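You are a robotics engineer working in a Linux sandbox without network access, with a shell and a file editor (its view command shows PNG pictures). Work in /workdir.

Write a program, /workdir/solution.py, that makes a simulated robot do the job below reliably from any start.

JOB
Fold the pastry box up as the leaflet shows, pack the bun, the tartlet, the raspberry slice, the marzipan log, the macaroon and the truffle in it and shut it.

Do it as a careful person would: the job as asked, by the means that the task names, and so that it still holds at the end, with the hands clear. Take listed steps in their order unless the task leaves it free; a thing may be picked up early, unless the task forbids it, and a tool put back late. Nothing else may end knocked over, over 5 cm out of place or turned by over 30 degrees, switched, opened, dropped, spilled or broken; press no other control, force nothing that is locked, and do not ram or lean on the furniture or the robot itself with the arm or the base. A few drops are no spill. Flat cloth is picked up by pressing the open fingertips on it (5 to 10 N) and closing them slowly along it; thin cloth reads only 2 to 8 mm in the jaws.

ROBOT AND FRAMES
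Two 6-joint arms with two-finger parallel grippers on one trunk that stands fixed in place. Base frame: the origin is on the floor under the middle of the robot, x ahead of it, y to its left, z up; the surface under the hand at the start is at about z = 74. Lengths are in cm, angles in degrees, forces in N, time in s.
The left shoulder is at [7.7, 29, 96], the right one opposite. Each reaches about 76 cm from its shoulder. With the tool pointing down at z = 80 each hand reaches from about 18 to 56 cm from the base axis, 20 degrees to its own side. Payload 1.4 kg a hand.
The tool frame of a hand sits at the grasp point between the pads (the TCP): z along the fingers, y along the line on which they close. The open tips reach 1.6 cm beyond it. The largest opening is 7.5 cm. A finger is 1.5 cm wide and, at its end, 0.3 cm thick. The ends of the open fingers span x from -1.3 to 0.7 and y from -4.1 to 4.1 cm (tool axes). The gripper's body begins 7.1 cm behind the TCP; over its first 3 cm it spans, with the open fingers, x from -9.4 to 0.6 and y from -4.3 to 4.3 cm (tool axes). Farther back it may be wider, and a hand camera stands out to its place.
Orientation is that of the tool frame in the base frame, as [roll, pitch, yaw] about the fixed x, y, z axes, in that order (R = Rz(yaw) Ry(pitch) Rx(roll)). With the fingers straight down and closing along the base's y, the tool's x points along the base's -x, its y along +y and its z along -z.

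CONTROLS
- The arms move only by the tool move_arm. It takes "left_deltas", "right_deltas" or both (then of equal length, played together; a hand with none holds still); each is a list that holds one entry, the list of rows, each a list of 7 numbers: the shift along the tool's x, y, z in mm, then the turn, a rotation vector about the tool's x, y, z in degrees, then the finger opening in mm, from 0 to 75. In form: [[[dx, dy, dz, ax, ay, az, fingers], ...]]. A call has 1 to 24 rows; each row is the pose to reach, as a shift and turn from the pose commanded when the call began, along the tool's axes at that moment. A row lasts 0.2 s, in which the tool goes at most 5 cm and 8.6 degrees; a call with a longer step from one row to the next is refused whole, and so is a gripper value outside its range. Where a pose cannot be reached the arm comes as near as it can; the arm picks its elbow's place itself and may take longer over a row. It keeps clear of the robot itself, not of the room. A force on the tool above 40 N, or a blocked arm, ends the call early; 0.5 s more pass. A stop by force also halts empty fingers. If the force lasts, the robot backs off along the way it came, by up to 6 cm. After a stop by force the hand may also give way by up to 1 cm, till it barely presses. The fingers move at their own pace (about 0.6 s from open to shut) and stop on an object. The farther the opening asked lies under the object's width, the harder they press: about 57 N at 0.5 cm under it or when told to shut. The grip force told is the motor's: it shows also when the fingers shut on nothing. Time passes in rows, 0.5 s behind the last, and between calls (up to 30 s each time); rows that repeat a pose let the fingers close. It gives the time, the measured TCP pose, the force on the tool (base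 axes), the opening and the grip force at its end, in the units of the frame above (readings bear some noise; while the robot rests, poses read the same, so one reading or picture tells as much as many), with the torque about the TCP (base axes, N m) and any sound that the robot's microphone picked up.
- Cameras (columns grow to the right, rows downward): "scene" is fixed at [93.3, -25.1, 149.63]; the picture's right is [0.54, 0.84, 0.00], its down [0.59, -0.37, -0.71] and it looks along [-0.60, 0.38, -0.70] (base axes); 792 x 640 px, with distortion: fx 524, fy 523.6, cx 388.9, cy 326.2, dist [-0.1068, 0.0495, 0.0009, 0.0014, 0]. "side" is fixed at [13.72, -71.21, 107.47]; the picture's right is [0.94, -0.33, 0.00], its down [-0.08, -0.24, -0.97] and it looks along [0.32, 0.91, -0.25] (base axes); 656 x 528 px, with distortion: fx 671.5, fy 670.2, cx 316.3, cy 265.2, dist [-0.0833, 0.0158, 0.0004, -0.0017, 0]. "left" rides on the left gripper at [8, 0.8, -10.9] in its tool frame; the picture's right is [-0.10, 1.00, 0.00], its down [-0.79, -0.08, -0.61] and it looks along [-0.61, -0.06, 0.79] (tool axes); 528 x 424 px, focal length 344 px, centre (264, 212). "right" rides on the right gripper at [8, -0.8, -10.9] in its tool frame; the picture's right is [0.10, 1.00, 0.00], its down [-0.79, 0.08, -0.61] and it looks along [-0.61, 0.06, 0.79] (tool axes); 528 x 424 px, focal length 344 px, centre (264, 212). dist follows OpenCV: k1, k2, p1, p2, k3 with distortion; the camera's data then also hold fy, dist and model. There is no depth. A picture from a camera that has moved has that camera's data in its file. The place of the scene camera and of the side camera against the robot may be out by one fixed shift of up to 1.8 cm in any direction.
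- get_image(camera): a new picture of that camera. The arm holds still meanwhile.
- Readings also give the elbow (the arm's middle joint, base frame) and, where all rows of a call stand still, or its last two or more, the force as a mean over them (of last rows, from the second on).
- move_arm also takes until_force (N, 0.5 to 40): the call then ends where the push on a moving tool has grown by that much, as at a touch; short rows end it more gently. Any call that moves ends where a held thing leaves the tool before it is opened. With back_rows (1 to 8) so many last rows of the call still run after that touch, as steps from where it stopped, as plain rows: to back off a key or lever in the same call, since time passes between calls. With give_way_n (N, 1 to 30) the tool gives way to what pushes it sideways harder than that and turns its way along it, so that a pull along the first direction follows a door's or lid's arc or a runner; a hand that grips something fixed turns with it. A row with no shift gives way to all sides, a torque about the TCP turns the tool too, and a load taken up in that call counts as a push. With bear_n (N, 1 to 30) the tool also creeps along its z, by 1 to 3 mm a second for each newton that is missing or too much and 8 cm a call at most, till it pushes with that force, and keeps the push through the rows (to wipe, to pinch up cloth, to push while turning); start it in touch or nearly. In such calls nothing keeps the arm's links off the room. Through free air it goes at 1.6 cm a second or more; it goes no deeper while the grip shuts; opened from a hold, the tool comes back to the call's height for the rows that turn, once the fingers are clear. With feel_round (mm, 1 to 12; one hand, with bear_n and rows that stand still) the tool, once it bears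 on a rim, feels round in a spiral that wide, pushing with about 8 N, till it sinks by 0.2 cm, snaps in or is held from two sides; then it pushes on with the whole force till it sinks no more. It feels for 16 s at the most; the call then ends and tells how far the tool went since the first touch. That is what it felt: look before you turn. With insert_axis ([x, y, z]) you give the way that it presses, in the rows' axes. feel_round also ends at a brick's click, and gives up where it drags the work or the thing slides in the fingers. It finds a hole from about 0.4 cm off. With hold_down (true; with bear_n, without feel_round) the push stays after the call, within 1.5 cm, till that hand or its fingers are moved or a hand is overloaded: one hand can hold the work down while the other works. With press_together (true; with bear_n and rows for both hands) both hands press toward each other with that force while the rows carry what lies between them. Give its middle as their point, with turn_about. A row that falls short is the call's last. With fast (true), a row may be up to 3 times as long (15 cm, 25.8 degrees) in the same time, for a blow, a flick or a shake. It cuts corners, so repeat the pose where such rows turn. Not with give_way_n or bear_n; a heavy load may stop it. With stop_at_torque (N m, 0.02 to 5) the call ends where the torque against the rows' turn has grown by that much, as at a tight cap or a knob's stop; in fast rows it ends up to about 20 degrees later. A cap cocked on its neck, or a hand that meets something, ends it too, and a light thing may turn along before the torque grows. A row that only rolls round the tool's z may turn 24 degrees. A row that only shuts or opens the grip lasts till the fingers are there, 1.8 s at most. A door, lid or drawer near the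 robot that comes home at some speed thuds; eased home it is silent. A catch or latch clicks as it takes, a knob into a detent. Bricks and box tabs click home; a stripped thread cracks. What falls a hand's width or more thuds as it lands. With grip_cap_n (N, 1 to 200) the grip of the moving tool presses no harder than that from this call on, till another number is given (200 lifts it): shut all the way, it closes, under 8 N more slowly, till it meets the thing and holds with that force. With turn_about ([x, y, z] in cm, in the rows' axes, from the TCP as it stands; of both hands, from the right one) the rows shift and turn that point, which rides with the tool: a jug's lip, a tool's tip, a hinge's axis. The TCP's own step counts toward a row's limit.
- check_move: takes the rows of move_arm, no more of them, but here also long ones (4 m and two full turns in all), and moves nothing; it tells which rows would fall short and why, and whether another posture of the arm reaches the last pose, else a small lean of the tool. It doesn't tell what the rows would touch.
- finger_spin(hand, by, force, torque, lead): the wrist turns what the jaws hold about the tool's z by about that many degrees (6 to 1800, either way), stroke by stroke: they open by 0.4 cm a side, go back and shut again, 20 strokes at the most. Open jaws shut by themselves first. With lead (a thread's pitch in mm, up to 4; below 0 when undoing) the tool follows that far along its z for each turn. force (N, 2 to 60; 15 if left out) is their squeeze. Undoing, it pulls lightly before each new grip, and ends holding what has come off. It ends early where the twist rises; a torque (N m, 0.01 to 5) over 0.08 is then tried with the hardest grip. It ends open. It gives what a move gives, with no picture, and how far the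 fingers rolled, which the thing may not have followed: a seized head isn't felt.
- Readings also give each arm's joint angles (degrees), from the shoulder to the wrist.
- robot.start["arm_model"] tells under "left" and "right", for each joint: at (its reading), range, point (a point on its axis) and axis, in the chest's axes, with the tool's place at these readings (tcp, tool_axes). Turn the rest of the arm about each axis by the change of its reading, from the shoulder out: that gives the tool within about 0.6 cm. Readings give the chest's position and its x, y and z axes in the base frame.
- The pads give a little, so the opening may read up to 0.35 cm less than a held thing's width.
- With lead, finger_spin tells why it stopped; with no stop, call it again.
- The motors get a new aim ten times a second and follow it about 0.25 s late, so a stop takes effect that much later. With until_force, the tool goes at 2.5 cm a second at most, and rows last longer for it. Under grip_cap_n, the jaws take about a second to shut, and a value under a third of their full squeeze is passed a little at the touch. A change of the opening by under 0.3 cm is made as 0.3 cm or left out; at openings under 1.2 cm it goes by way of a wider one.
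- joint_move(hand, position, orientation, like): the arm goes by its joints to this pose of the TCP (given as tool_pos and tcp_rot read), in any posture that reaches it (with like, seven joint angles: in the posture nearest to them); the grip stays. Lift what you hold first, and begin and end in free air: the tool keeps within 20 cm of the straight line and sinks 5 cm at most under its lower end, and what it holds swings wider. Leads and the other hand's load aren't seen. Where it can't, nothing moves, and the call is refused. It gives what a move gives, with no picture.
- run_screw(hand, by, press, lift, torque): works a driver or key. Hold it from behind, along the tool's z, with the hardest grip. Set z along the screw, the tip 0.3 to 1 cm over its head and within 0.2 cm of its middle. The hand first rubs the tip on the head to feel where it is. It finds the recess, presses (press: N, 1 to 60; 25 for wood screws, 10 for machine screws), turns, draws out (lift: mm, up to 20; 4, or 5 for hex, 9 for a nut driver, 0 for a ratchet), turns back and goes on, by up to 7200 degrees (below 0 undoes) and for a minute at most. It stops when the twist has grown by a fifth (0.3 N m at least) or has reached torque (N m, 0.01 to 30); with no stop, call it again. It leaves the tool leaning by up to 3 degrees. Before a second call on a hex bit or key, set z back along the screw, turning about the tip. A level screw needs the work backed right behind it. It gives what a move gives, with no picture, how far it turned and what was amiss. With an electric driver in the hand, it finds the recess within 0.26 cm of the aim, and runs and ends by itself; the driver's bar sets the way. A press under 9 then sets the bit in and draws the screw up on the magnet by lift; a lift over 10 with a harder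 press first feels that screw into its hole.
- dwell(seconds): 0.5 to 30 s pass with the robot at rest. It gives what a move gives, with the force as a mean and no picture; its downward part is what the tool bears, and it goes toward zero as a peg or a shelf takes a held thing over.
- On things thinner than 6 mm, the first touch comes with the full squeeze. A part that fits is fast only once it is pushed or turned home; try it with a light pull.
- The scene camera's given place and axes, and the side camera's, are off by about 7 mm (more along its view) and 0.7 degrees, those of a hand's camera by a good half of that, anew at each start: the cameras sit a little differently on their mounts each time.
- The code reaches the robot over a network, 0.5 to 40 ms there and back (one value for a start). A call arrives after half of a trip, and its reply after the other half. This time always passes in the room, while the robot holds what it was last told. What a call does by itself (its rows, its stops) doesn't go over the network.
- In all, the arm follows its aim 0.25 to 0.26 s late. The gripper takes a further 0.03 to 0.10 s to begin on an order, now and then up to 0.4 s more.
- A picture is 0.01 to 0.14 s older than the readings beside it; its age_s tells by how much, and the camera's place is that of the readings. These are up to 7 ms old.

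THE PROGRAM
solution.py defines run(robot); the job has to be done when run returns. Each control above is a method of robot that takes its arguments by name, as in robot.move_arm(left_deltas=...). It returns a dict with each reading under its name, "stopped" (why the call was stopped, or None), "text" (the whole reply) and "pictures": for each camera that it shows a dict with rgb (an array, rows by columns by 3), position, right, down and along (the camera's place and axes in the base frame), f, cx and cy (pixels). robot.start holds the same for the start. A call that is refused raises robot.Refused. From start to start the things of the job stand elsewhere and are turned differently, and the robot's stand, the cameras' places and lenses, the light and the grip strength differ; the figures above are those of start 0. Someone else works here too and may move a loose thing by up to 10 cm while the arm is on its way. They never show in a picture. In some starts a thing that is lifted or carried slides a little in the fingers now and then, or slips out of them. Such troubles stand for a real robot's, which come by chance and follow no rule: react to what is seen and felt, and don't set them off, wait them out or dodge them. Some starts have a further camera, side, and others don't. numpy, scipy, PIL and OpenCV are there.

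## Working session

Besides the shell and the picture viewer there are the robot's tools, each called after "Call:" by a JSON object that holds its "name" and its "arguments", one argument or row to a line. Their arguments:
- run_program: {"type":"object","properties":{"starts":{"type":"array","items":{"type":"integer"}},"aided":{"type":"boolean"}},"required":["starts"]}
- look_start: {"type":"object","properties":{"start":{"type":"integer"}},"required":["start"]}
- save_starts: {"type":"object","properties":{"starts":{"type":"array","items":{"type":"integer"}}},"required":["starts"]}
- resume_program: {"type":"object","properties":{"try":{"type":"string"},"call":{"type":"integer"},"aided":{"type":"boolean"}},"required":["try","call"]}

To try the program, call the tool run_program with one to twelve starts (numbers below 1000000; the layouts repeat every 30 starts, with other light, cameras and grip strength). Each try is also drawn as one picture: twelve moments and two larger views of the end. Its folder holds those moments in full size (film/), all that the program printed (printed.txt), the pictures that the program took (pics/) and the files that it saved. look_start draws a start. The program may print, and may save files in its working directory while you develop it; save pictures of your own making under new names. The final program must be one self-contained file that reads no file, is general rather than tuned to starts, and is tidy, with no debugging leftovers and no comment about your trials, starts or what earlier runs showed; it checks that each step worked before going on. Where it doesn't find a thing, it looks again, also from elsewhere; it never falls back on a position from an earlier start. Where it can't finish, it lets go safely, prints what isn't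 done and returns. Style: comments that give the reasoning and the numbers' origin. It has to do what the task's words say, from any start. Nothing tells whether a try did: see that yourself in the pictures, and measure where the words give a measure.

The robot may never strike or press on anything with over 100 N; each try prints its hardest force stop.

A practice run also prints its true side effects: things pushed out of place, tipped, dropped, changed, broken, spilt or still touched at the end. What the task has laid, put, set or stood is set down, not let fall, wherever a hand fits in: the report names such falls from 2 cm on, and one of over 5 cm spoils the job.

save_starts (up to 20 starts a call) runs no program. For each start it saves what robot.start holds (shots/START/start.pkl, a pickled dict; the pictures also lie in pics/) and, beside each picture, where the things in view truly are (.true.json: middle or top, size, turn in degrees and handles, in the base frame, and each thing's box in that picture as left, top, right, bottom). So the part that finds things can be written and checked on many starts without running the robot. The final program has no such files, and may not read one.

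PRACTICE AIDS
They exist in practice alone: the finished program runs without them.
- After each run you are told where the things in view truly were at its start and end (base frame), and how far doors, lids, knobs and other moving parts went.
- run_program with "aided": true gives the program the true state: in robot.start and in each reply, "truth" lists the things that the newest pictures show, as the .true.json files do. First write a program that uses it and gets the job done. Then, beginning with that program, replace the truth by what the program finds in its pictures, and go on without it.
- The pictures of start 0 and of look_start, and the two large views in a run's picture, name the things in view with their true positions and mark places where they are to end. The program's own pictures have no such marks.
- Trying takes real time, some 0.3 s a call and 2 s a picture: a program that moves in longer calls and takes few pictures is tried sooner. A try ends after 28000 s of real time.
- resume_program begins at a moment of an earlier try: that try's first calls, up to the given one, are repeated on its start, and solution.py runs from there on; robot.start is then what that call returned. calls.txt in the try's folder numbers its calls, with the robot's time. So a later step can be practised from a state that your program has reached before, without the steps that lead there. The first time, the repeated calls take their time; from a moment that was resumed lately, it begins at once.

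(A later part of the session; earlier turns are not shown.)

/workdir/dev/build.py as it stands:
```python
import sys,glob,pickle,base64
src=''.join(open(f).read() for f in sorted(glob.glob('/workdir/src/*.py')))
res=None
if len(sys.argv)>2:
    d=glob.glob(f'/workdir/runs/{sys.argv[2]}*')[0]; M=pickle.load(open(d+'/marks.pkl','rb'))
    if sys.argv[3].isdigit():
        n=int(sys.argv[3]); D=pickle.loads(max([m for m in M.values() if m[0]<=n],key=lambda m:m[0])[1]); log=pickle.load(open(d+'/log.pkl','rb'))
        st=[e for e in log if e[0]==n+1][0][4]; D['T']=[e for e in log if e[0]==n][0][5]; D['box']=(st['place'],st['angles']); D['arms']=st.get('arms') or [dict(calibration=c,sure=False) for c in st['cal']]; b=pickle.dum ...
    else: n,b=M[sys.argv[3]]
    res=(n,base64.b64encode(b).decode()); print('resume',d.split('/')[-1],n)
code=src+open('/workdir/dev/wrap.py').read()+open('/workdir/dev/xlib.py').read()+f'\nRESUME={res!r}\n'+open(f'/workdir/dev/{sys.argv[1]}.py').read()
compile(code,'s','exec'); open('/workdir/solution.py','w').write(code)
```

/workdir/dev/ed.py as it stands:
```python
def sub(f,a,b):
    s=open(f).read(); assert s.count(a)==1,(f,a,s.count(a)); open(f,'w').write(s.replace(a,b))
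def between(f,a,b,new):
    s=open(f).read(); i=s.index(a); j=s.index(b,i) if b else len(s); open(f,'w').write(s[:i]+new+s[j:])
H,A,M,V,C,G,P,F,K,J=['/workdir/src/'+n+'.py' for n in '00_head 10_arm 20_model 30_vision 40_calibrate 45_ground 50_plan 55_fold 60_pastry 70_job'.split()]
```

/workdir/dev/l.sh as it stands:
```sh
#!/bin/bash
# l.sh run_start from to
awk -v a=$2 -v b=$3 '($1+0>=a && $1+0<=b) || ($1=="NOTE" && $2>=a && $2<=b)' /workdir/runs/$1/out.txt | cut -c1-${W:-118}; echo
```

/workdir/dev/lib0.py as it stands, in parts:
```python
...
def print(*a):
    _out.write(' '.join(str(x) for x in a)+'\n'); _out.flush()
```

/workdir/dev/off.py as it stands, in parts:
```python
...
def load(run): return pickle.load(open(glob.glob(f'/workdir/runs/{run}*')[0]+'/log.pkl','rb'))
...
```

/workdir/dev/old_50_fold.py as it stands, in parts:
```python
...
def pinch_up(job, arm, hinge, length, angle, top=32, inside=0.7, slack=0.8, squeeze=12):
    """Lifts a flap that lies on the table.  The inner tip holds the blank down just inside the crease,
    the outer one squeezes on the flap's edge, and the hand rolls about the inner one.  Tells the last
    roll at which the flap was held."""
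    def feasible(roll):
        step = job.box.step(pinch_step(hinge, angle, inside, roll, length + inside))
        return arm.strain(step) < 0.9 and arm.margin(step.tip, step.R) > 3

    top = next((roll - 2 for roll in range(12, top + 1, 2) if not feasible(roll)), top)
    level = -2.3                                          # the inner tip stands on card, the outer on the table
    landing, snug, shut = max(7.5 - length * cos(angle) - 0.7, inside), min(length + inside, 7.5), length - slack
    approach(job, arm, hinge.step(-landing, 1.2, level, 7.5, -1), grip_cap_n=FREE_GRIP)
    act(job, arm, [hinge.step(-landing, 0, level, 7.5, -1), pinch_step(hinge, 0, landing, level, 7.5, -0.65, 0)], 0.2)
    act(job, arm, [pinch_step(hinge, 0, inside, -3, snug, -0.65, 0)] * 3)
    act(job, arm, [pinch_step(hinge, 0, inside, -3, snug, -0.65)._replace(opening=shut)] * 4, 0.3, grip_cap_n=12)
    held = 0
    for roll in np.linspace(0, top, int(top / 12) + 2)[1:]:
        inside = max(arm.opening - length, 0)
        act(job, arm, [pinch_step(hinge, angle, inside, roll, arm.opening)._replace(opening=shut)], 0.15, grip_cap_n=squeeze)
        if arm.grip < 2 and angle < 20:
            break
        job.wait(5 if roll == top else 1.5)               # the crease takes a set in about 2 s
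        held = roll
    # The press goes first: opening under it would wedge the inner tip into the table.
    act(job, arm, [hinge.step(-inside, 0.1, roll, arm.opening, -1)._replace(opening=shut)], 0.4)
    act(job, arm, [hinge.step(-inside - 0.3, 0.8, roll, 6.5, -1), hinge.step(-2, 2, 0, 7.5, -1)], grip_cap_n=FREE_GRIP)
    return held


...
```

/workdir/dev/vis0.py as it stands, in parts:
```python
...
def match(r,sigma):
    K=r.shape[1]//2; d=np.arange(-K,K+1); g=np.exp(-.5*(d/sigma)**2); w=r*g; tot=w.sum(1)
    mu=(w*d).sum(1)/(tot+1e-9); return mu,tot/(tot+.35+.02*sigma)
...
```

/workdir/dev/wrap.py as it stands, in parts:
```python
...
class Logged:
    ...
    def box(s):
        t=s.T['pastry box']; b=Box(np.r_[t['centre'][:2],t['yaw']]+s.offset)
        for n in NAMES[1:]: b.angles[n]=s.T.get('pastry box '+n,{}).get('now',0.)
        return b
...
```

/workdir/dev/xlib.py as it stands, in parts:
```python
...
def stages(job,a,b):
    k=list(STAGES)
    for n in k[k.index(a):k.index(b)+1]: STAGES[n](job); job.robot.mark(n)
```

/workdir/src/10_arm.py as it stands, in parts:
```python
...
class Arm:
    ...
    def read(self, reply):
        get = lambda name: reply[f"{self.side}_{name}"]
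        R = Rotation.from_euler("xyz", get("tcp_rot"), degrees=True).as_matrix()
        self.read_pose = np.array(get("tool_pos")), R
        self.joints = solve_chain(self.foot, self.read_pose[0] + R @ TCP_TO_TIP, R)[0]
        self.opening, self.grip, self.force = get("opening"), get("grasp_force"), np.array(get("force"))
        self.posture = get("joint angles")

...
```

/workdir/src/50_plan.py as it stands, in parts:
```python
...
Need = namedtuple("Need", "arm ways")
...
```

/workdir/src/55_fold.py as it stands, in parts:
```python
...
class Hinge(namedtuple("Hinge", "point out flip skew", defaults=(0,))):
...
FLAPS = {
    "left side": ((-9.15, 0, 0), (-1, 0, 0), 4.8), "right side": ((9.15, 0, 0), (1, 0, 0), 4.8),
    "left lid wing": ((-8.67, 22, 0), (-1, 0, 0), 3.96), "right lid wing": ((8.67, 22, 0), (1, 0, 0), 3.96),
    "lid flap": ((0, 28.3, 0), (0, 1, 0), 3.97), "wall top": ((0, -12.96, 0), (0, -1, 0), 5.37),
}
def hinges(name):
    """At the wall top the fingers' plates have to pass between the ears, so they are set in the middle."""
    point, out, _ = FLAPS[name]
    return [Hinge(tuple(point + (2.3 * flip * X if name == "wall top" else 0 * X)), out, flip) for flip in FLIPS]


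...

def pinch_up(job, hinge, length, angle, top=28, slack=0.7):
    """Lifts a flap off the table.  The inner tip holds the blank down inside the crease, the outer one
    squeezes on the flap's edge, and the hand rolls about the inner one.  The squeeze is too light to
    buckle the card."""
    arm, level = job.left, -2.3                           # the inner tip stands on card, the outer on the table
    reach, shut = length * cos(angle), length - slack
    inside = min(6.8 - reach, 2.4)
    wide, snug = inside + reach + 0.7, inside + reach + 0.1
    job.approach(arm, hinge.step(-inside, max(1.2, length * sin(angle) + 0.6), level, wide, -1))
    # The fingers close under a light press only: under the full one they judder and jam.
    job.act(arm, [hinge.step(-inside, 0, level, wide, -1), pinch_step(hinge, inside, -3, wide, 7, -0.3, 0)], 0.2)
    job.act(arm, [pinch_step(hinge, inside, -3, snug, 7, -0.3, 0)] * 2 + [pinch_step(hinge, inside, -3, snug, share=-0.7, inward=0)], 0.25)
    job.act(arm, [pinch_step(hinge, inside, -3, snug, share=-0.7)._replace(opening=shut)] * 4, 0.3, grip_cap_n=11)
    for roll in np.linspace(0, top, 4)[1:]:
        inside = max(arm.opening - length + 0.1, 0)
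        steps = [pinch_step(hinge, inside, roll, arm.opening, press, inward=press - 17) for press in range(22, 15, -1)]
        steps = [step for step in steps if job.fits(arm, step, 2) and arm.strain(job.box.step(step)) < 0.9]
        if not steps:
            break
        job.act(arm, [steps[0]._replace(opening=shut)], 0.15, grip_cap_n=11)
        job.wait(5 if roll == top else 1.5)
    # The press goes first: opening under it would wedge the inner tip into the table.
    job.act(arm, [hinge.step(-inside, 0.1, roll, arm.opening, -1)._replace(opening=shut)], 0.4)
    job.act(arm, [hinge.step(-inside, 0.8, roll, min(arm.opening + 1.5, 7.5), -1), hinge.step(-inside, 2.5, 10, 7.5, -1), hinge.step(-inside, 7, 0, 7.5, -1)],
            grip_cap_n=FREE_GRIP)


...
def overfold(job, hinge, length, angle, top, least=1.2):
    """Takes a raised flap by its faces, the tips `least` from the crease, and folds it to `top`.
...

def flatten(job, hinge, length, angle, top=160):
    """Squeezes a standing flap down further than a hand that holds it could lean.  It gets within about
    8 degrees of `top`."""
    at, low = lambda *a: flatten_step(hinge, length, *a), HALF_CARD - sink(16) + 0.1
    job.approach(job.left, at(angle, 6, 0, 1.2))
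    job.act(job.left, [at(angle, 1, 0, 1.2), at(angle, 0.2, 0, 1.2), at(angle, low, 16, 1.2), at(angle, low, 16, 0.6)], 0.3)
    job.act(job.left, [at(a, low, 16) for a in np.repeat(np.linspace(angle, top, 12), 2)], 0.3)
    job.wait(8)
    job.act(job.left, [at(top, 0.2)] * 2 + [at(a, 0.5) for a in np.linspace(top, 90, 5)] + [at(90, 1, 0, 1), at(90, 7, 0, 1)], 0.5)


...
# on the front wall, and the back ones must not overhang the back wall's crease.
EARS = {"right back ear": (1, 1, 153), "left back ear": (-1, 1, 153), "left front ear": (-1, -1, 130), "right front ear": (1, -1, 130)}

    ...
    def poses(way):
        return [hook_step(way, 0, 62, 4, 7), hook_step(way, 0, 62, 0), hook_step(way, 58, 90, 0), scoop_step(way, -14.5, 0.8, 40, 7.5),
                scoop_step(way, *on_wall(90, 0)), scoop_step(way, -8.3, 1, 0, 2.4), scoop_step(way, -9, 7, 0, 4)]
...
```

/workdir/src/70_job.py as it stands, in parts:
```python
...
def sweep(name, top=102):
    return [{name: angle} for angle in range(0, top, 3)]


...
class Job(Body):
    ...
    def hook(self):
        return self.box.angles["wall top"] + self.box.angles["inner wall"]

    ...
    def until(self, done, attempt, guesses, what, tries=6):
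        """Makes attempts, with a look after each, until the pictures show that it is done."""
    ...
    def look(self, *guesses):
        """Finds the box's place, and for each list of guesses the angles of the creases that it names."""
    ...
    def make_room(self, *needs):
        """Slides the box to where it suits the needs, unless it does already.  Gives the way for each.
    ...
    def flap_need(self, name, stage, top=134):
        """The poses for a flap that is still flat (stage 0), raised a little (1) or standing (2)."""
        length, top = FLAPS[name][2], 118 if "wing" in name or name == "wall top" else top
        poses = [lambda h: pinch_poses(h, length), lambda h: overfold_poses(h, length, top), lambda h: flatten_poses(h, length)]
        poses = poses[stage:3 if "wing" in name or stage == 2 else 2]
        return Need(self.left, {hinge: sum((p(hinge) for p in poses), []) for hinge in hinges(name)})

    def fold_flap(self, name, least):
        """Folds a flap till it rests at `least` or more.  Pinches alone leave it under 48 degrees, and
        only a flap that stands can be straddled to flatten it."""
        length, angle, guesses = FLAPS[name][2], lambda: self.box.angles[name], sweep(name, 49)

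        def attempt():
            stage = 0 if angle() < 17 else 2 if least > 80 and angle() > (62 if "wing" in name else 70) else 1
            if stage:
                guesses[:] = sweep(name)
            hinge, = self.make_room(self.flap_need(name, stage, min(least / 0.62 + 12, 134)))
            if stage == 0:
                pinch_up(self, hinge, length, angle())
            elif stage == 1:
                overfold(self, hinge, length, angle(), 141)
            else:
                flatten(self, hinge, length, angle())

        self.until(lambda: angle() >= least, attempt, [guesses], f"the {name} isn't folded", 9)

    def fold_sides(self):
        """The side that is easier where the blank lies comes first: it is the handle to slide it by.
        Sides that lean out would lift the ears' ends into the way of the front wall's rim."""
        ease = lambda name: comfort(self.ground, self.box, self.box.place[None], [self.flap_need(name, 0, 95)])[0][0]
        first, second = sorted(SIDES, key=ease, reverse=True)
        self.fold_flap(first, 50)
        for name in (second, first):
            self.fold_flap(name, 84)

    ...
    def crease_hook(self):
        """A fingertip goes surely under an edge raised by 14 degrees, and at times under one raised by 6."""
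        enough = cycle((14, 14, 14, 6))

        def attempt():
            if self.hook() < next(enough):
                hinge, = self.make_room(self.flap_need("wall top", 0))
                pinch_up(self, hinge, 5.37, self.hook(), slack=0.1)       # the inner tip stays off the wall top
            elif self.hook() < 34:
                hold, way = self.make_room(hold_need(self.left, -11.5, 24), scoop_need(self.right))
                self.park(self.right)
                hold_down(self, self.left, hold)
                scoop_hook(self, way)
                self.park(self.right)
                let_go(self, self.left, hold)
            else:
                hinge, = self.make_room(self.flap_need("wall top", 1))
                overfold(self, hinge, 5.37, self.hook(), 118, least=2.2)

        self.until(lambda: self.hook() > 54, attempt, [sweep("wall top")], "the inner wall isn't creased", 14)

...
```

```bash
cd /workdir && cat > dev/pinches.py <<'EOF'
import glob,re,sys
rows=[]
for f in sorted(glob.glob('/workdir/runs/*/out.txt')):
    if f.split('/')[-2][:3]<sys.argv[1]: continue
    cur=None
    for l in open(f):
        m=re.match(r'>> (\d+) (\w+) (.*)',l)
        if m and m[2]=='pinch_up': cur=dict(r=f.split('/')[-2][:3]+'_'+f.split('start')[1][:-8],n=int(m[1]),h=m[3].split()[0],a=m[3].split()[2],L=[],stop='')
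        elif m and m[2]=='look' and cur:
            k=re.search(r'(\w+)=(-?\d+)/(-?\d+)',m[3]); cur['res']=k[3] if k else '?'; rows.append(cur); cur=None
        elif cur and re.match(r'\d+ l ',l): cur['L'].append(l.split())
        elif cur and 'NOTE' in l and 'stopped' in l and not cur['stop']: cur['stop']=('40N' if '40 N' in l else 'blk' if 'blocked' in l else 'slip')+'@%d'%len(cur['L'])
for c in rows:
    L=c['L']; i=next((k for k,x in enumerate(L) if float(x[2].split(',')[2])<.55),None)
    if i is None: continue
    if len(sys.argv)>2 and not c['stop']: continue
    g=lambda k: ' '.join([L[k][2].split(',')[2],L[k][4],L[k][5],L[k][6].split(',')[2]]) if k<len(L) else ''
    print(c['r'],c['n'],c['h'],c['a'],'->',c['res'],c['stop'] and c['stop'].split('@')[0]+'@%d'%(int(c['stop'].split('@')[1])-i),'|',g(i),'|',g(i+1),'|',g(i+2))
print(len(rows),sum(bool(c['stop']) for c in rows))
EOF
python dev/pinches.py 072 s; python dev/pinches.py 076 | head -20
```

```text
073_43 135 H9,0f-1 12 -> 18 slip@9 | -0.15 o7.48 g0 8 | -0.55 o6.86 g0 22 | -0.72 o6.09 g14 21
073_56 664 H9,22f1 0 -> 16 blk@7 | -0.03 o7.08 g0 9 | -0.28 o6.47 g0 23 | -0.42 o5.72 g9 23
073_58 24 H-9,0f-1 0 -> 0 40N@2 | 0.03 o7.48 g0 12 | -0.16 o6.93 g2 28 | 0.10 o6.53 g0 1
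073_58 543 H9,22f1 13 -> 23 40N@8 | 0.08 o6.91 g0 9 | -0.13 o6.40 g0 23 | -0.27 o5.69 g11 24
076_43 25 H-9,0f1 0 -> 0 40N@2 | -0.01 o7.44 g0 10 | -0.50 o6.93 g0 26 | 0.05 o6.53 g0 3
076_43 110 H9,0f-1 0 -> 0 40N@3 | -0.12 o7.46 g0 7 | -0.54 o6.82 g0 22 | -0.75 o6.27 g8 21
076_43 147 H9,0f-1 5 -> 13 slip@9 | -0.18 o7.44 g0 8 | -0.54 o6.93 g0 22 | -0.74 o6.01 g12 22
076_43 170 H9,0f1 10 -> 14 40N@2 | -0.14 o7.48 g0 8 | -0.52 o6.89 g2 22 | 0.02 o6.09 g0 1
076_43 185 H9,0f1 11 -> 18 40N@7 | -0.14 o7.44 g0 8 | -0.52 o6.93 g0 23 | -0.69 o5.98 g10 22
076_48 25 H-9,0f1 0 -> 17 40N@8 | -0.23 o7.47 g0 6 | -0.41 o6.90 g2 23 | -0.39 o6.54 g13 24
076_48 113 H9,0f1 12 -> 19 40N@7 | -0.03 o7.47 g0 9 | -0.34 o6.87 g0 25 | -0.51 o6.27 g12 24
076_56 25 H-9,0f1 0 -> 1 40N@2 | 0.01 o7.47 g0 10 | -0.47 o6.90 g2 25 | 0.09 o6.50 g0 2
87 12
076_34 24 H-9,0f1 0 -> 19  | -0.13 o7.49 g0 8 | -0.36 o6.92 g2 24 | -0.36 o6.45 g7 22
076_34 59 H9,0f-1 0 -> 14  | -0.06 o7.46 g0 8 | -0.29 o6.86 g0 24 | -0.29 o6.45 g10 23
076_34 79 H9,0f-1 13 -> 26  | -0.07 o7.46 g0 8 | -0.28 o6.92 g2 25 | -0.30 o6.37 g12 23
076_40 25 H-9,0f1 0 -> 19  | -0.14 o7.50 g0 9 | -0.21 o6.91 g0 24 | -0.20 o6.51 g10 24
076_40 58 H9,0f-1 0 -> 19  | -0.09 o7.48 g0 10 | -0.22 o6.89 g0 25 | -0.22 o6.53 g9 24
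076_41 25 H9,0f1 0 -> 18  | -0.13 o7.46 g0 9 | -0.42 o6.84 g0 24 | -0.55 o6.11 g10 22
076_41 46 H9,0f1 17 -> 25  | -0.12 o7.49 g0 10 | -0.38 o6.89 g0 23 | -0.54 o6.01 g11 22
076_41 96 H-9,0f-1 0 -> 21  | -0.10 o7.44 g0 10 | -0.33 o6.97 g2 24 | -0.27 o6.73 g8 24
076_43 25 H-9,0f1 0 -> 0 40N@2 | -0.01 o7.44 g0 10 | -0.50 o6.93 g0 26 | 0.05 o6.53 g0 3
076_43 40 H-9,0f1 -0 -> 9  | -0.04 o7.44 g0 12 | -0.44 o6.95 g1 26 | -0.26 o6.73 g10 27
076_43 61 H-9,0f1 7 -> 26  | -0.06 o7.48 g0 10 | -0.40 o6.89 g0 26 | -0.27 o6.53 g7 26
076_43 110 H9,0f-1 0 -> 0 40N@3 | -0.12 o7.46 g0 7 | -0.54 o6.82 g0 22 | -0.75 o6.27 g8 21
076_43 127 H9,0f1 -2 -> 6  | -0.15 o7.48 g0 8 | -0.51 o6.89 g0 22 | -0.66 o6.14 g14 22
076_43 147 H9,0f-1 5 -> 13 slip@9 | -0.18 o7.44 g0 8 | -0.54 o6.93 g0 22 | -0.74 o6.01 g12 22
076_43 170 H9,0f1 10 -> 14 40N@2 | -0.14 o7.48 g0 8 | -0.52 o6.89 g2 22 | 0.02 o6.09 g0 1
076_43 185 H9,0f1 11 -> 18 40N@7 | -0.14 o7.44 g0 8 | -0.52 o6.93 g0 23 | -0.69 o5.98 g10 22
076_43 206 H9,0f1 15 -> 23  | -0.11 o7.46 g0 6 | -0.51 o6.86 g0 22 | -0.69 o6.05 g11 22
076_44 25 H-9,0f1 0 -> 12  | -0.00 o7.47 g0 8 | -0.11 o6.92 g1 27 | -0.10 o6.44 g12 25
076_44 45 H-9,0f1 11 -> 29  | -0.03 o7.47 g0 11 | -0.09 o6.88 g1 24 | -0.11 o6.62 g7 25
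076_44 79 H9,0f-1 0 -> 19  | 0.05 o7.47 g0 8 | -0.02 o6.92 g1 25 | -0.05 o6.44 g8 24
```

```bash
cd /workdir && cat > /tmp/e.py <<'EOF'
exec(open('dev/ed.py').read())
between(J,'    def fold_flap','    def fold_sides','''    def fold_flap(self, name, least):
        """Folds a flap till it rests at `least` or more, or nearly so if the hardest fold is repeated in vain.
        Pinches alone leave it under 48 degrees, and only a flap that stands can be straddled to flatten it."""
        length, angle, guesses, hardest = FLAPS[name][2], lambda: self.box.angles[name], sweep(name, 49), 0

        def attempt():
            nonlocal hardest
            stage = 0 if angle() < 17 else 2 if least > 80 and angle() > (62 if "wing" in name else 70) else 1
            if stage:
                guesses[:] = sweep(name)
            hinge, = self.make_room(self.flap_need(name, stage, min(least / 0.62 + 12, 134)))
            if stage == 0:
                pinch_up(self, hinge, length, angle())
            elif stage == 1:
                overfold(self, hinge, length, angle(), 141)
            else:
                hardest += 1
                flatten(self, hinge, length, angle(), 160 if "wing" in name else 170)

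        self.until(lambda: angle() >= least - 3 * max(hardest - 1, 0), attempt, [guesses], f"the {name} isn't folded", 15)

''')
sub(J,'self.fold_flap(name, 84)','self.fold_flap(name, 85)')
sub(F,'def flatten(job, hinge, length, angle, top=160):','def flatten(job, hinge, length, angle, top):')
sub(F,'''It gets within about
    8 degrees of `top`."""''','''The fingers give, so it
    stays 10 to 20 degrees short of `top`."""''')
sub(F,'(-1, -1, 130), "right front ear": (1, -1, 130)','(-1, -1, 140), "right front ear": (1, -1, 140)')
EOF
python /tmp/e.py && echo "def main(job): stages(job,'sides','front')" > dev/x10.py && python dev/build.py x10 076_start41 143
```

```text
resume 076_start41 143
```

Call:
{"name": "resume_program", "arguments": {
  "try": "076_start41",
  "call": 143,
  "aided": true
}}

```text
start 41: the program ran to its end; ended at 1964 s after 641 calls; force stops 0; side effects: none; picture: runs/077_start41/film.png
truly, at the start (base frame, cm): pastry box middle [29.8, 14.9, 74.1], turned -24.0 degrees; bun middle [31.7, -38.0, 75.8], turned 140.0 degrees; pastry box inside top [29.9, 15.1, 74.3], turned -24.0 degrees; tartlet middle [24.4, -31.8, 75.6], turned 140.0 degrees; raspberry slice middle [37.2, -31.5, 75.7], turned 140.0 degrees; marzipan log middle [29.9, -25.3, 75.9], turned 140.0 degrees; macaroon middle [42.8, -25.0, 75.9], turned 140.0 degrees; truffle middle [35.4, -18.8, 75.9], turned 140.0 degrees; pastry box wall top middle [24.3, 2.8, 74.1], turned to -0.0 degrees (shut 90.0, open 0.0); pastry box front wall middle [25.5, 5.3, 74.1], turned to -0.0 degrees (shut 90.0, open 0.0); pastry box inner wall middle [23.2, 0.3, 74.1], turned to -0.0 degrees (shut 90.0, open 0.0); pastry box right front ear middle [35.9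, 0.4, 74.1], turned to -0.0 degrees (shut 90.0, open 0.0); pastry box right side middle [40.4, 10.2, 74.1], turned to 0.0 degrees (shut 90.0, open 0.0); pastry box left front ear middle [14.9, 9.9, 74.1], turned to -0.0 degrees (shut 90.0, open 0.0); pastry board middle [33.6, -28.4, 74.4], turned 140.0 degrees; pastry box left side middle [19.3, 19.7, 74.1], turned to 0.0 degrees (shut 90.0, open 0.0)
truly, at the end (base frame, cm): pastry box middle [39.0, 22.5, 74.1], turned 1.0 degrees; bun middle [31.7, -38.0, 75.8], turned 140.0 degrees; pastry box inside top [39.0, 22.7, 74.3], turned 1.0 degrees; tartlet middle [24.4, -31.8, 75.6], turned 140.0 degrees; raspberry slice middle [37.2, -31.5, 75.7], turned 140.0 degrees; marzipan log middle [29.9, -25.3, 75.9], turned 140.0 degrees; macaroon middle [42.8, -25.0, 75.9], turned 140.0 degrees; truffle middle [35.4, -18.8, 75.9], turned 140.0 degrees; pastry box wall top middle [39.2, 11.3, 78.2], turned to 32.6 degrees (shut 90.0, open 0.0); pastry box inner wall middle [39.2, 13.6, 79.2], turned to 81.9 degrees (shut 90.0, open 0.0); pastry box left front ear middle [32.6, 14.2, 76.8], turned to 82.8 degrees (shut 90.0, open 0.0); pastry box front wall middle [39.2, 12.8, 76.0], turned to 51.0 degrees (shut 90.0, open 0.0); pastry box right front ear middle [45.7, 14.4, 76.8], turned to 83.0 degrees (shut 90.0, open 0.0); pastry box left side middle [29.6, 22.4, 76.6], turned to 84.2 degrees (shut 90.0, open 0.0); pastry box right side middle [48.4, 22.7, 76.6], turned to 84.1 degrees (shut 90.0, open 0.0); pastry box left back ear middle [32.2, 30.3, 76.8], turned to 88.7 degrees (shut 90.0, open 0.0)
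truly, parts that move: pastry box wall top turns from 90 (shut) to 0 (open) degrees: -0 at the start, -1 to 59.9 on the way, 32.6 at the end; pastry box front wall turns from 90 (shut) to 0 (open) degrees: -0 at the start, -2.4 to 95.2 on the way, 51 at the end; pastry box inner wall turns from 90 (shut) to 0 (open) degrees: -0 at the start, -0 to 137.8 on the way, 81.9 at the end; pastry box right front ear turns from 90 (shut) to 0 (open) degrees: -0 at the start, -8 to 139.6 on the way, 83 at the end; pastry box right side turns from 90 (shut) to 0 (open) degrees: 0 at the start, 0 to 140 on the way, 84.1 at the end; pastry box left front ear turns from 90 (shut) to 0 (open) degrees: -0 at the start, -7.2 to 138.8 on the way, 82.8 at the end; pastry box left side turns from 90 (shut) to 0 (open) degrees: 0 at the start, 0 to 139.6 on the way, 84.2 at the end; pastry box back wall turns from 90 (shut) to 0 (open) degrees: -0 at the start, -0.2 to 0.6 on the way, 0.1 at the end
```

```bash
cd /workdir && python dev/sum.py 077 | cut -c1-1100;  bash dev/l.sh 077_start41 149 153; n=$(grep -m1 -o ">> [0-9]* lock_front" runs/077_start41/out.txt | cut -d' ' -f2); bash dev/l.sh 077_start41 $((n)) $((n+22)); grep -o ">> [0-9]* \(overfold\|scoop\|lift_f\|raise_f\).*" runs/077_start41/out.txt | tr '\n' ' '
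```

```text
#### 077_start41 143:slide(37,22,1) →; 157:overfold →rS=83; 171:flatten →rS=83; 185:flatten →rS=84; 200:flatten →lS=83; 213:flatten →lS=83; 
 [sides 227] 
 [rcal 247] →rFE=96/82,rBE=91,lFE=80,lBE=91; 
 [ears 293] 293:pinch →T=6,I=0/7,rFE=96/82; 314:pinch →T=12/4,I=0/12,rFE=96/83; 335:pinch →T=17/5,I=0/17,rFE=96/83; 362:scoop !the box seems to have been moved! →T=17/5,I=0/17,rFE=96/82; 378:scoop →T=50/9,I=0/48,rFE=96/82; 394:overfold →T=61/9,I=0/58,rFE=96/82; 
 [hook 409] 409:slide(37,22,0) →T=61/9,I=0/57,rFE=96/82; 428:lift →F=15/22,T=63/9,I=7/57,rFE=96/82; 448:lift →F=23/30,T=57/7,I=-1/44,rFE=96/82; 468:raise →F=37/42,T=52/7,I=2/44,rFE=96/82; 488:raise →F=45/50,T=55/7,I=-2/44,rFE=96/82; 509:lock →F=51,T=64/8,I=3/59,rFE=96/83; 537:lock →F=51,T=63/8,I=5/59,rFE=96/82; 571:lock →F=43/48,T=64/8,I=23/78,rFE=96/82; 603:slide(37,22,0) →T=64/8,I=23/78,rFE=96/82; 619:lock →F=49,T=63/25,I=44/81,rFE=96/83; 654:lock →F=44/49,T=59/18,I=44/82,rFE=96/82; 687:lock →F=49,T=62/23,I=44/82,rFE=96/83; 725:lock →F=46,T=61/32,I=53/82,rFE=96/83; 757:lock →F=48,T=61/33,I=53/82,rFE=96/83; 
!! GiveUp the front wall isn't locked END 784 None
149 l -9.5,-0.2,2.65 z8,-0 o0.21 g55 f-0,-2,1
150 l -9.7,-0.3,2.71 z9,-0 o0.21 g56 f5,-3,-2 lS=81 @38.1,22.3,1.2 t0
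151 l -9.8,-0.2,2.68 z9,-0 o0.21 g55 f4,-3,-1
152 l -11.2,0.3,7.82 z7,1 o3.02 g0 f0,-1,-2
153 l -1.6,14.9,22.49 z-0,-14 o0.00 g41 f-3,-2,-2

509 l -2.3,2.6,-0.32 z1,-27 o0.00 g41 f-1,1,19
510 r 0.2,-11.3,10.37 z29,39 o7.46 g0 f-1,-1,2
512 r 0.4,-11.1,7.61 z30,39 o7.46 g0 f-3,-3,3
513 r 0.4,-9.4,4.52 z29,39 o7.46 g0 f-2,-2,3
514 r 0.3,-6.1,6.91 z30,48 o7.49 g1 f-1,-8,6 F=94 rFE=118 lS=78 lFE=115 @37.8,22.2,1.2 t0
515 r 0.4,-6.3,6.39 z30,48 o6.71 g1 f-1,-8,3
516 r 0.3,-5.7,4.80 z31,27 o5.49 g2 f-2,-12,4 F=95 T=12 I=71.0 rFE=124 lS=77 lFE=119
517 r 0.2,-5.6,4.74 z30,20 o4.99 g3 f-5,-17,14 T=15 rFE=125 lS=78 lFE=120
518 r 0.4,-5.8,5.05 z31,35 o6.03 g2 f0,-9,5 F=94 T=10 I=64 rFE=114 lFE=112
519 r 0.3,-5.7,4.50 z30,27 o5.46 g1 f-1,-9,6 T=14 I=73.7 rFE=111 lFE=108
520 r 0.2,-5.6,4.76 z30,17 o4.89 g8 f-5,-16,13 I=77.0 lS=79
521 r 0.2,-5.6,5.05 z29,6 o4.47 g23 f-3,-14,17 F=93 T=9 I=84.6 rFE=110 lS=80 lFE=108
522 r 0.2,-5.8,4.91 z29,3 o4.21 g55 f-2,-9,18 T=3 I=94.0 rFE=108 lS=81 lFE=106
523 r 0.2,-6.2,4.82 z30,2 o3.46 g55 f-2,-7,20 F=92 T=2 I=99.7 rFE=107 lS=83 lFE=104
524 r 0.5,-7.0,5.09 z31,2 o2.60 g55 f-0,0,8 F=91 T=-1 I=108.0 rFE=104 lS=85 lFE=102
525 r -0.2,-7.3,6.24 z29,6 o6.01 g1 f1,2,-0 F=71 T=8 I=59 rFE=86 lS=83 lFE=86
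526 r -12.1,-66.9,21.66 z0,-2 o0.00 g39 f5,-3,2 F=54 rS=83 lFE=83
527 r -14.7,-67.6,21.60 z-0,-0 o0.00 g39 f2,-1,0
528 l -2.3,2.1,7.22 z-0,-28 o0.00 g42 f4,0,-3
529 l -0.6,3.4,16.86 z-1,-14 o0.00 g41 f1,-0,0
531 l -7.0,-9.5,17.26 z5,5 o0.00 g42 f1,2,0 rFE=83

>> 157 overfold H9,0f-1 5 58 141 >> 362 scoop_hook (-1, 0) >> 378 scoop_hook (-1, 0) >> 394 overfold H-2,-13f-1 5 50 118 >> 428 lift_front (-1, 30) >> 448 lift_front (-1, 30) >> 468 raise_front (-1, 30) >> 488 raise_front (-1, 30) 
```

```bash
cd /workdir && bash dev/l.sh 077_start41 297 309; bash dev/l.sh 077_start41 318 329; bash dev/l.sh 073_start41 245 257; grep -h -A1 "pinch_up H-*[23],-13" runs/06[0-9]*/out.txt runs/07[0-3]*/out.txt >/dev/null; python - <<'EOF'
import glob,re,pickle
for f in sorted(glob.glob('/workdir/runs/0[5-7]*/out.txt')):
    t=open(f).read(); ev=[(int(m[1]),m[2],m[3]) for m in re.finditer(r'>> (\d+) (pinch_up H-?[23],-13f\S+|scoop_hook|overfold H-?[23],-13f\S+|look)(.*)',t)]
    if not any(e[1].startswith('pinch') for e in ev): continue
    log={e[0]:e[5] for e in pickle.load(open(f[:-7]+'log.pkl','rb'))}; out=[]
    for a,b in zip(ev,ev[1:]):
        if a[1]!='look' and b[1]=='look':
            T=log[b[0]]; g=lambda n:T.get('pastry box '+n,{}).get('now',-99); out.append(f"{a[1][:2]}{a[1][-2:] if a[1][0]!='s' else ''}:{g('wall top'):.0f}+{g('inner wall'):.0f}")
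    print(f.split('/')[-2].replace('_start','_'),*out[:6])
EOF
```

```text
297 l -1.8,-15.6,1.28 z0,2 o7.49 g0 f-5,5,2
298 l -2.1,-15.5,1.06 z-0,2 o7.49 g0 f2,-2,-1
299 l -2.0,-15.6,-0.12 z-0,2 o7.49 g0 f-6,6,9
300 l -1.9,-15.7,-0.42 z0,2 o6.86 g0 f1,0,22
301 l -1.9,-15.2,-0.47 z-0,2 o6.06 g14 f-1,-3,22
302 l -2.1,-14.9,0.01 z-0,-8 o6.01 g11 f2,-6,21 T=7 I=7
303 l -2.1,-14.9,0.02 z0,-8 o5.98 g10 f1,-6,22
304 l -2.1,-14.7,0.45 z1,-17 o5.93 g7 f0,-6,22 T=13 I=12
305 l -2.1,-14.7,0.43 z1,-17 o5.93 g7 f1,-6,22
306 l -2.1,-14.6,0.84 z0,-26 o5.64 g7 f2,-5,22 T=15 I=21
307 l -2.2,-14.5,0.83 z0,-26 o5.64 g7 f1,-5,23
308 l -2.0,-15.0,1.48 z1,-28 o5.20 g0 f1,-0,-0 T=2 I=7
309 l -2.1,-16.4,7.03 z-0,-0 o7.46 g0 f-8,6,1

318 l -1.8,-15.5,1.39 z0,2 o7.49 g0 f4,-3,0
319 l -2.0,-15.5,1.05 z-0,2 o7.49 g0 f2,-1,-0
320 l -2.0,-15.7,-0.13 z0,2 o7.49 g0 f-3,3,8
321 l -1.9,-15.7,-0.41 z0,2 o6.89 g0 f1,-0,22
322 l -2.2,-15.0,-0.48 z0,2 o6.16 g8 f0,-4,22 @39.6,22.3,3.2 t0
323 l -2.3,-14.8,0.01 z0,-8 o5.93 g12 f2,-5,22 T=8 I=15
324 l -2.3,-14.8,0.01 z0,-8 o5.93 g11 f1,-6,22
325 l -2.3,-14.7,0.43 z0,-17 o5.64 g11 f0,-5,21 T=13 I=21
326 l -2.3,-14.7,0.43 z0,-17 o5.64 g11 f1,-5,22
327 l -2.4,-14.6,0.75 z-0,-26 o5.30 g9 f1,-5,23 T=16 I=28
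328 l -2.4,-14.6,0.75 z-0,-26 o5.30 g10 f1,-5,22
329 l -2.2,-15.3,1.57 z0,-28 o5.15 g0 f2,-1,-0 T=4 I=12

245 l -2.3,-15.2,1.37 z0,2 o7.46 g0 f-3,2,2
246 l -2.6,-15.3,0.77 z-0,2 o7.46 g0 f3,-1,-0
247 l -2.3,-15.5,-0.08 z0,2 o7.44 g0 f-3,2,8
248 l -2.3,-15.6,-0.33 z0,2 o6.94 g0 f-5,3,22
249 l -2.6,-15.0,-0.41 z0,2 o6.19 g19 f0,-5,22 @37.8,21.6,2.2 t0
250 l -2.7,-14.8,0.12 z0,-8 o6.16 g8 f1,-7,21 T=8 I=7
251 l -2.7,-14.8,0.11 z0,-8 o6.16 g8 f1,-6,22
252 l -2.8,-14.6,0.57 z0,-17 o6.06 g8 f1,-6,22 T=13 I=13
253 l -2.8,-14.6,0.57 z0,-17 o6.06 g8 f1,-6,22
254 l -2.8,-14.3,0.97 z-0,-26 o5.93 g10 f1,-5,23 T=22 I=15
255 l -2.8,-14.3,0.97 z-0,-26 o5.93 g10 f1,-5,23
256 l -2.6,-15.1,1.67 z0,-28 o5.33 g0 f4,-2,-1 T=7 I=3
257 l -2.8,-15.9,6.99 z0,-0 o7.46 g0 f-7,5,1

063_22 pi-1:1+-0
064_22 pi-1:6+2
065_22 pi-1:6+3 sc:6+3 sc:44+5 ov-1:60+5
065_26 pi-1:7+2 sc:7+2 sc:8+2 sc:8+2 sc:8+2 sc:8+2
066_13 pi-1:5+4 sc:45+7 ov-1:58+7
066_14 pi-1:6+4 sc:44+7 ov-1:59+6
066_22 pi-1:3+-1 pi-1:6+2 sc:47+4 ov-1:61+4
066_26 pi-1:8+2 sc:45+4 ov-1:60+4
066_3 pi-1:6+2 sc:45+5 ov-1:60+5
073_34 pi-1:7+3 sc:7+3 sc:6+2 sc:6+2 sc:6+2 sc:7+2
073_41 pi-1:7+3 sc:47+5 ov-1:60+4
073_43 pi-1:6+2 sc:6+2 sc:6+2 sc:5+1 sc:15+6 sc:45+9
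073_48 pi-1:7+4 sc:45+6 ov-1:59+6
073_54 pi-1:6+3 sc:45+5 ov-1:60+5
073_56 pi-1:8+5 sc:41+7 ov-1:58+7
073_58 pi-1:6+3 sc:42+6 ov-1:60+6
073_59 pi-1:6+2 sc:18+3 sc:47+6 ov-1:60+5
077_41 pi-1:2+7 pi-1:4+12 pi-1:5+17 sc:5+17 sc:9+48 ov-1:9+58
```

```bash
cd /workdir && cat > /tmp/e.py <<'EOF'
exec(open('dev/ed.py').read())
between(J,'    def fold_flap','    def fold_sides','''    def fold_flap(self, name, least):
        """Folds a flap till it rests at `least` or more, or nearly so if the hardest fold is repeated in vain.
        Pinches alone leave it under 48 degrees.  Only a wing that stands can be straddled to flatten it."""
        length, angle, guesses, hardest = FLAPS[name][2], lambda: self.box.angles[name], sweep(name, 49), 0

        def attempt():
            nonlocal hardest
            stage = 0 if angle() < 17 else 2 if angle() > 62 and "wing" in name else 1
            hardest += angle() > 62
            if stage:
                guesses[:] = sweep(name)
            hinge, = self.make_room(self.flap_need(name, stage, min(least / 0.62 + 12, 134)))
            if stage == 0:
                pinch_up(self, hinge, length, angle())
            elif stage == 1:
                overfold(self, hinge, length, angle(), 141)
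            else:
                flatten(self, hinge, length, angle())

        self.until(lambda: angle() >= least - 2 * max(hardest - 1, 0), attempt, [guesses], f"the {name} isn't folded", 15)

''')
sub(J,'self.fold_flap(name, 85)','self.fold_flap(name, 78)')
sub(J,'''        poses = poses[stage:3 if "wing" in name or stage == 2 else 2]
        return Need(self.left, {hinge: sum((p(hinge) for p in poses), []) for hinge in hinges(name)})''','''        return Need(self.left, {hinge: sum((p(hinge) for p in poses[stage:3 if "wing" in name else 2]), []) for hinge in hinges(name)})''')
sub(J,'''it is the handle to slide it by.
        Sides that lean out would lift the ears' ends into the way of the front wall's rim."""''','''it is the handle to slide it by."""''')
sub(F,'def flatten(job, hinge, length, angle, top):','def flatten(job, hinge, length, angle, top=160):')
sub(F,'''The fingers give, so it
    stays 10 to 20 degrees short of `top`."""''','''It gets within about
    8 degrees of `top`."""''')
sub(F,'top=28, slack=0.7):','top=28, slack=0.7, squeeze=11):')
s=open(F).read()
s=s.replace('''share=-0.7)._replace(opening=shut)] * 4, 0.3, grip_cap_n=11)''','''share=-0.7, inward=squeeze - 6)._replace(opening=shut)] * 4,
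            0.3, grip_cap_n=squeeze)''').replace('inward=press - 17)','inward=press + squeeze - 28)').replace('0.15, grip_cap_n=11)','0.15, grip_cap_n=squeeze)')
open(F,'w').write(s)
EOF
python /tmp/e.py && cat > dev/x11.py <<'EOF'
def main(job):
    job.box.angles.update({'left front ear':82,'right front ear':82})
    hinge, = job.make_room(job.flap_need("wall top", 0))
    pinch_up(job, hinge, 5.37, 0, slack=0.1, squeeze=7)
    job.look(sweep('wall top'))
    pinch_up(job, hinge, 5.37, job.hook(), slack=0.1, squeeze=7)
    job.look(sweep('wall top'))
EOF
python dev/build.py x11 077_start41 293
```

```text
resume 077_start41 293
```

Call:
{"name": "resume_program", "arguments": {
  "try": "077_start41",
  "call": 293,
  "aided": true
}}

```text
start 41: the program ran to its end; ended at 851 s after 41 calls; force stops 0; side effects: none; picture: runs/078_start41/film.png
truly, at the start (base frame, cm): pastry box middle [29.8, 14.9, 74.1], turned -24.0 degrees; bun middle [31.7, -38.0, 75.8], turned 140.0 degrees; pastry box inside top [29.9, 15.1, 74.3], turned -24.0 degrees; tartlet middle [24.4, -31.8, 75.6], turned 140.0 degrees; raspberry slice middle [37.2, -31.5, 75.7], turned 140.0 degrees; marzipan log middle [29.9, -25.3, 75.9], turned 140.0 degrees; macaroon middle [42.8, -25.0, 75.9], turned 140.0 degrees; truffle middle [35.4, -18.8, 75.9], turned 140.0 degrees; pastry box wall top middle [24.3, 2.8, 74.1], turned to -0.0 degrees (shut 90.0, open 0.0); pastry box front wall middle [25.5, 5.3, 74.1], turned to -0.0 degrees (shut 90.0, open 0.0); pastry box inner wall middle [23.2, 0.3, 74.1], turned to -0.0 degrees (shut 90.0, open 0.0); pastry box right front ear middle [35.9, 0.4, 74.1], turned to -0.0 degrees (shut 90.0, open 0.0); pastry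 box right side middle [40.4, 10.2, 74.1], turned to 0.0 degrees (shut 90.0, open 0.0); pastry box left front ear middle [14.9, 9.9, 74.1], turned to -0.0 degrees (shut 90.0, open 0.0); pastry board middle [33.6, -28.4, 74.4], turned 140.0 degrees; pastry box left side middle [19.3, 19.7, 74.1], turned to 0.0 degrees (shut 90.0, open 0.0)
truly, at the end (base frame, cm): pastry box middle [41.1, 21.9, 74.2], turned 2.0 degrees; bun middle [31.7, -38.0, 75.8], turned 140.0 degrees; pastry box inside top [41.1, 22.0, 74.3], turned 2.0 degrees; tartlet middle [24.4, -31.8, 75.6], turned 140.0 degrees; raspberry slice middle [37.2, -31.5, 75.7], turned 140.0 degrees; marzipan log middle [29.9, -25.3, 75.9], turned 140.0 degrees; macaroon middle [42.8, -25.0, 75.9], turned 140.0 degrees; truffle middle [35.4, -18.8, 75.9], turned 140.0 degrees; pastry box right side middle [50.5, 22.3, 76.6], turned to 83.8 degrees (shut 90.0, open 0.0); pastry box right back ear middle [47.5, 29.9, 76.8], turned to 90.5 degrees (shut 90.0, open 0.0); pastry box right front ear middle [48.0, 13.9, 76.9], turned to 82.6 degrees (shut 90.0, open 0.0); pastry box left back ear middle [34.0, 29.4, 76.8], turned to 89.5 degrees (shut 90.0, open 0.0); pastry box back wall middle [40.7, 32.4, 74.2], turned to 0.0 degrees (shut 90.0, open 0.0); pastry box left side middle [31.7, 21.5, 76.6], turned to 83.5 degrees (shut 90.0, open 0.0); pastry box left front ear middle [34.9, 13.4, 76.9], turned to 81.7 degrees (shut 90.0, open 0.0); pastry box front wall middle [41.5, 11.3, 74.2], turned to -0.0 degrees (shut 90.0, open 0.0)
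truly, parts that move: pastry box wall top turns from 90 (shut) to 0 (open) degrees: -0 at the start, -0.2 to 19.9 on the way, 6.2 at the end; pastry box front wall turns from 90 (shut) to 0 (open) degrees: -0 at the start, -2.4 to 0.4 on the way, -0 at the end; pastry box inner wall turns from 90 (shut) to 0 (open) degrees: -0 at the start, -1.4 to 14.5 on the way, -0.7 at the end; pastry box right front ear turns from 90 (shut) to 0 (open) degrees: -0 at the start, -8 to 139.6 on the way, 82.6 at the end; pastry box right side turns from 90 (shut) to 0 (open) degrees: 0 at the start, 0 to 140 on the way, 83.8 at the end; pastry box left front ear turns from 90 (shut) to 0 (open) degrees: -0 at the start, -7.2 to 138.8 on the way, 81.7 at the end; pastry box left side turns from 90 (shut) to 0 (open) degrees: 0 at the start, 0 to 139.6 on the way, 83.5 at the end; pastry box left back ear turns from 90 (shut) to 0 (open) degrees: -1 at the start, -7.5 to 151.6 on the way, 89.5 at the end
```

```bash
cd /workdir && bash dev/l.sh 078_start41 299 309; bash dev/l.sh 078_start41 319 331; grep ">>" runs/078_start41/out.txt | cut -c1-100
```

```text
299 l -1.8,-15.7,-0.42 z-0,2 o6.89 g0 f2,-0,23
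300 l -1.8,-15.5,-0.44 z-0,2 o6.60 g7 f1,-1,22
301 l -1.8,-15.2,0.16 z1,-9 o5.80 g10 f-2,-0,21 T=7 I=7
302 l -1.8,-15.2,0.17 z1,-9 o5.80 g11 f0,-2,22
303 l -1.8,-15.0,0.58 z1,-17 o5.72 g6 f1,-3,22 T=12 I=11
304 l -1.8,-15.0,0.57 z1,-17 o5.72 g5 f1,-2,22
305 l -1.9,-15.0,0.87 z1,-26 o5.38 g5 f2,-2,21 T=18 I=14
306 l -1.9,-15.0,0.89 z1,-26 o5.38 g5 f2,-2,22
307 l -1.8,-15.3,1.53 z1,-28 o5.28 g0 f5,-1,0 T=4 I=-1
308 l -1.9,-16.2,7.15 z0,-0 o7.49 g0 f-4,4,-1
309 l -12.3,-15.9,22.53 z12,6 o0.00 g40 f1,-2,1

319 l -1.9,-15.6,-0.13 z0,2 o7.49 g0 f-2,3,9
320 l -1.8,-15.7,-0.42 z0,2 o6.89 g1 f1,-1,23
321 l -2.0,-15.4,-0.43 z0,2 o6.37 g7 f1,-1,23 @39.6,22.4,3.2 t0
322 l -2.1,-15.2,0.16 z0,-9 o5.67 g13 f-2,-2,22 T=11 I=6
323 l -2.0,-15.5,0.17 z0,-10 o5.20 g6 f0,-1,22 T=10 I=4
324 l -2.1,-15.3,0.47 z1,-17 o5.17 g5 f1,-2,22 T=14 I=8
325 l -2.1,-15.3,0.47 z1,-17 o5.17 g5 f1,-2,23
326 l -2.2,-15.0,0.81 z0,-26 o5.15 g2 f2,-2,22 T=20 I=12
327 l -2.1,-15.1,0.82 z1,-26 o5.12 g2 f1,-2,23
328 l -2.1,-15.4,1.49 z0,-28 o5.10 g0 f1,-1,0 T=6 I=-1
329 l -2.1,-16.9,7.05 z0,-0 o7.49 g0 f-6,4,-1 @39.7,22.7,2.2 t0
330 l -12.6,-16.0,22.36 z12,6 o0.00 g39 f2,-2,1

>> 293 pinch_up H-2,-13f-1 5 0
>> 313 look @39.8,22.5,3 err 0.2,0.0,1.0 T=2/4 s0.88
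>> 313 pinch_up H-2,-13f-1 5 2
>> 334 look @39.9,22.6,3 err 0.2,-0.1,0.8 T=5/6 s0.88
```

```bash
cd /workdir && cat > /tmp/e.py <<'EOF'
exec(open('dev/ed.py').read())
sub(F,'for roll in np.linspace(0, top, 4)[1:]:','for roll in np.linspace(0, top, top // 9 + 1)[1:]:')
sub(J,'pinch_up(self, hinge, 5.37, self.hook(), slack=0.1)       # the inner tip stays off the wall top','pinch_up(self, hinge, 5.37, self.hook(), top=45, slack=0.1, squeeze=8)')
sub(J,'cycle((14, 14, 14, 6))','cycle((12, 12, 12, 6))')
EOF
python /tmp/e.py && cat > dev/x11.py <<'EOF'
def main(job):
    job.box.angles.update({'left front ear':82,'right front ear':82})
    stages(job,'hook','front')
EOF
python dev/build.py x11 077_start41 293
```

```text
resume 077_start41 293
```

Call:
{"name": "resume_program", "arguments": {
  "try": "077_start41",
  "call": 293,
  "aided": true
}}

```text
start 41: the program ran to its end; ended at 1230 s after 195 calls; force stops 0; side effects: none; picture: runs/079_start41/film.png
truly, at the start (base frame, cm): pastry box middle [29.8, 14.9, 74.1], turned -24.0 degrees; bun middle [31.7, -38.0, 75.8], turned 140.0 degrees; pastry box inside top [29.9, 15.1, 74.3], turned -24.0 degrees; tartlet middle [24.4, -31.8, 75.6], turned 140.0 degrees; raspberry slice middle [37.2, -31.5, 75.7], turned 140.0 degrees; marzipan log middle [29.9, -25.3, 75.9], turned 140.0 degrees; macaroon middle [42.8, -25.0, 75.9], turned 140.0 degrees; truffle middle [35.4, -18.8, 75.9], turned 140.0 degrees; pastry box wall top middle [24.3, 2.8, 74.1], turned to -0.0 degrees (shut 90.0, open 0.0); pastry box front wall middle [25.5, 5.3, 74.1], turned to -0.0 degrees (shut 90.0, open 0.0); pastry box inner wall middle [23.2, 0.3, 74.1], turned to -0.0 degrees (shut 90.0,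 open 0.0); pastry box right front ear middle [35.9, 0.4, 74.1], turned to -0.0 degrees (shut 90.0, open 0.0); pastry box right side middle [40.4, 10.2, 74.1], turned to 0.0 degrees (shut 90.0, open 0.0); pastry box left front ear middle [14.9, 9.9, 74.1], turned to -0.0 degrees (shut 90.0, open 0.0); pastry board middle [33.6, -28.4, 74.4], turned 140.0 degrees; pastry box left side middle [19.3, 19.7, 74.1], turned to 0.0 degrees (shut 90.0, open 0.0)
truly, at the end (base frame, cm): pastry box middle [39.5, 21.5, 74.1], turned 1.0 degrees; bun middle [31.7, -38.0, 75.8], turned 140.0 degrees; pastry box inside top [39.5, 21.7, 74.3], turned 1.0 degrees; tartlet middle [24.4, -31.8, 75.6], turned 140.0 degrees; raspberry slice middle [37.2, -31.5, 75.7], turned 140.0 degrees; marzipan log middle [29.9, -25.3, 75.9], turned 140.0 degrees; macaroon middle [42.8, -25.0, 75.9], turned 140.0 degrees; truffle middle [35.4, -18.8, 75.9], turned 140.0 degrees; pastry box right back ear middle [45.9, 29.4, 76.6], turned to 90.1 degrees (shut 90.0, open 0.0); pastry box wall top middle [39.6, 13.6, 79.0], turned to 80.5 degrees (shut 90.0, open 0.0); pastry box right side middle [48.7, 21.6, 76.6], turned to 88.7 degrees (shut 90.0, open 0.0); pastry box left back ear middle [32.9, 29.3, 76.6], turned to 89.2 degrees (shut 90.0, open 0.0); pastry box inner wall middle [39.6, 14.0, 76.7], turned to 98.5 degrees (shut 90.0, open 0.0); pastry box left side middle [30.3, 21.4, 76.6], turned to 88.7 degrees (shut 90.0, open 0.0); pastry box front wall middle [39.6, 13.3, 76.6], turned to 89.5 degrees (shut 90.0, open 0.0); pastry box back wall middle [39.4, 32.1, 74.2], turned to 0.1 degrees (shut 90.0, open 0.0)
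truly, parts that move: pastry box wall top turns from 90 (shut) to 0 (open) degrees: -0 at the start, -0.1 to 108.6 on the way, 80.5 at the end; pastry box front wall turns from 90 (shut) to 0 (open) degrees: -0 at the start, -0.2 to 93.2 on the way, 89.5 at the end; pastry box inner wall turns from 90 (shut) to 0 (open) degrees: -0 at the start, -3.6 to 108.4 on the way, 98.5 at the end; pastry box right front ear turns from 90 (shut) to 0 (open) degrees: -0 at the start, -0 to 116 on the way, 89.6 at the end; pastry box right side turns from 90 (shut) to 0 (open) degrees: 0 at the start, 0 to 88.7 on the way, 88.7 at the end; pastry box left front ear turns from 90 (shut) to 0 (open) degrees: -0 at the start, -0 to 116 on the way, 89.6 at the end; pastry box left side turns from 90 (shut) to 0 (open) degrees: 0 at the start, 0 to 90.3 on the way, 88.7 at the end; pastry box left back ear turns from 90 (shut) to 0 (open) degrees: 89.9 at the start, 89.2 to 89.9 on the way, 89.2 at the end
```

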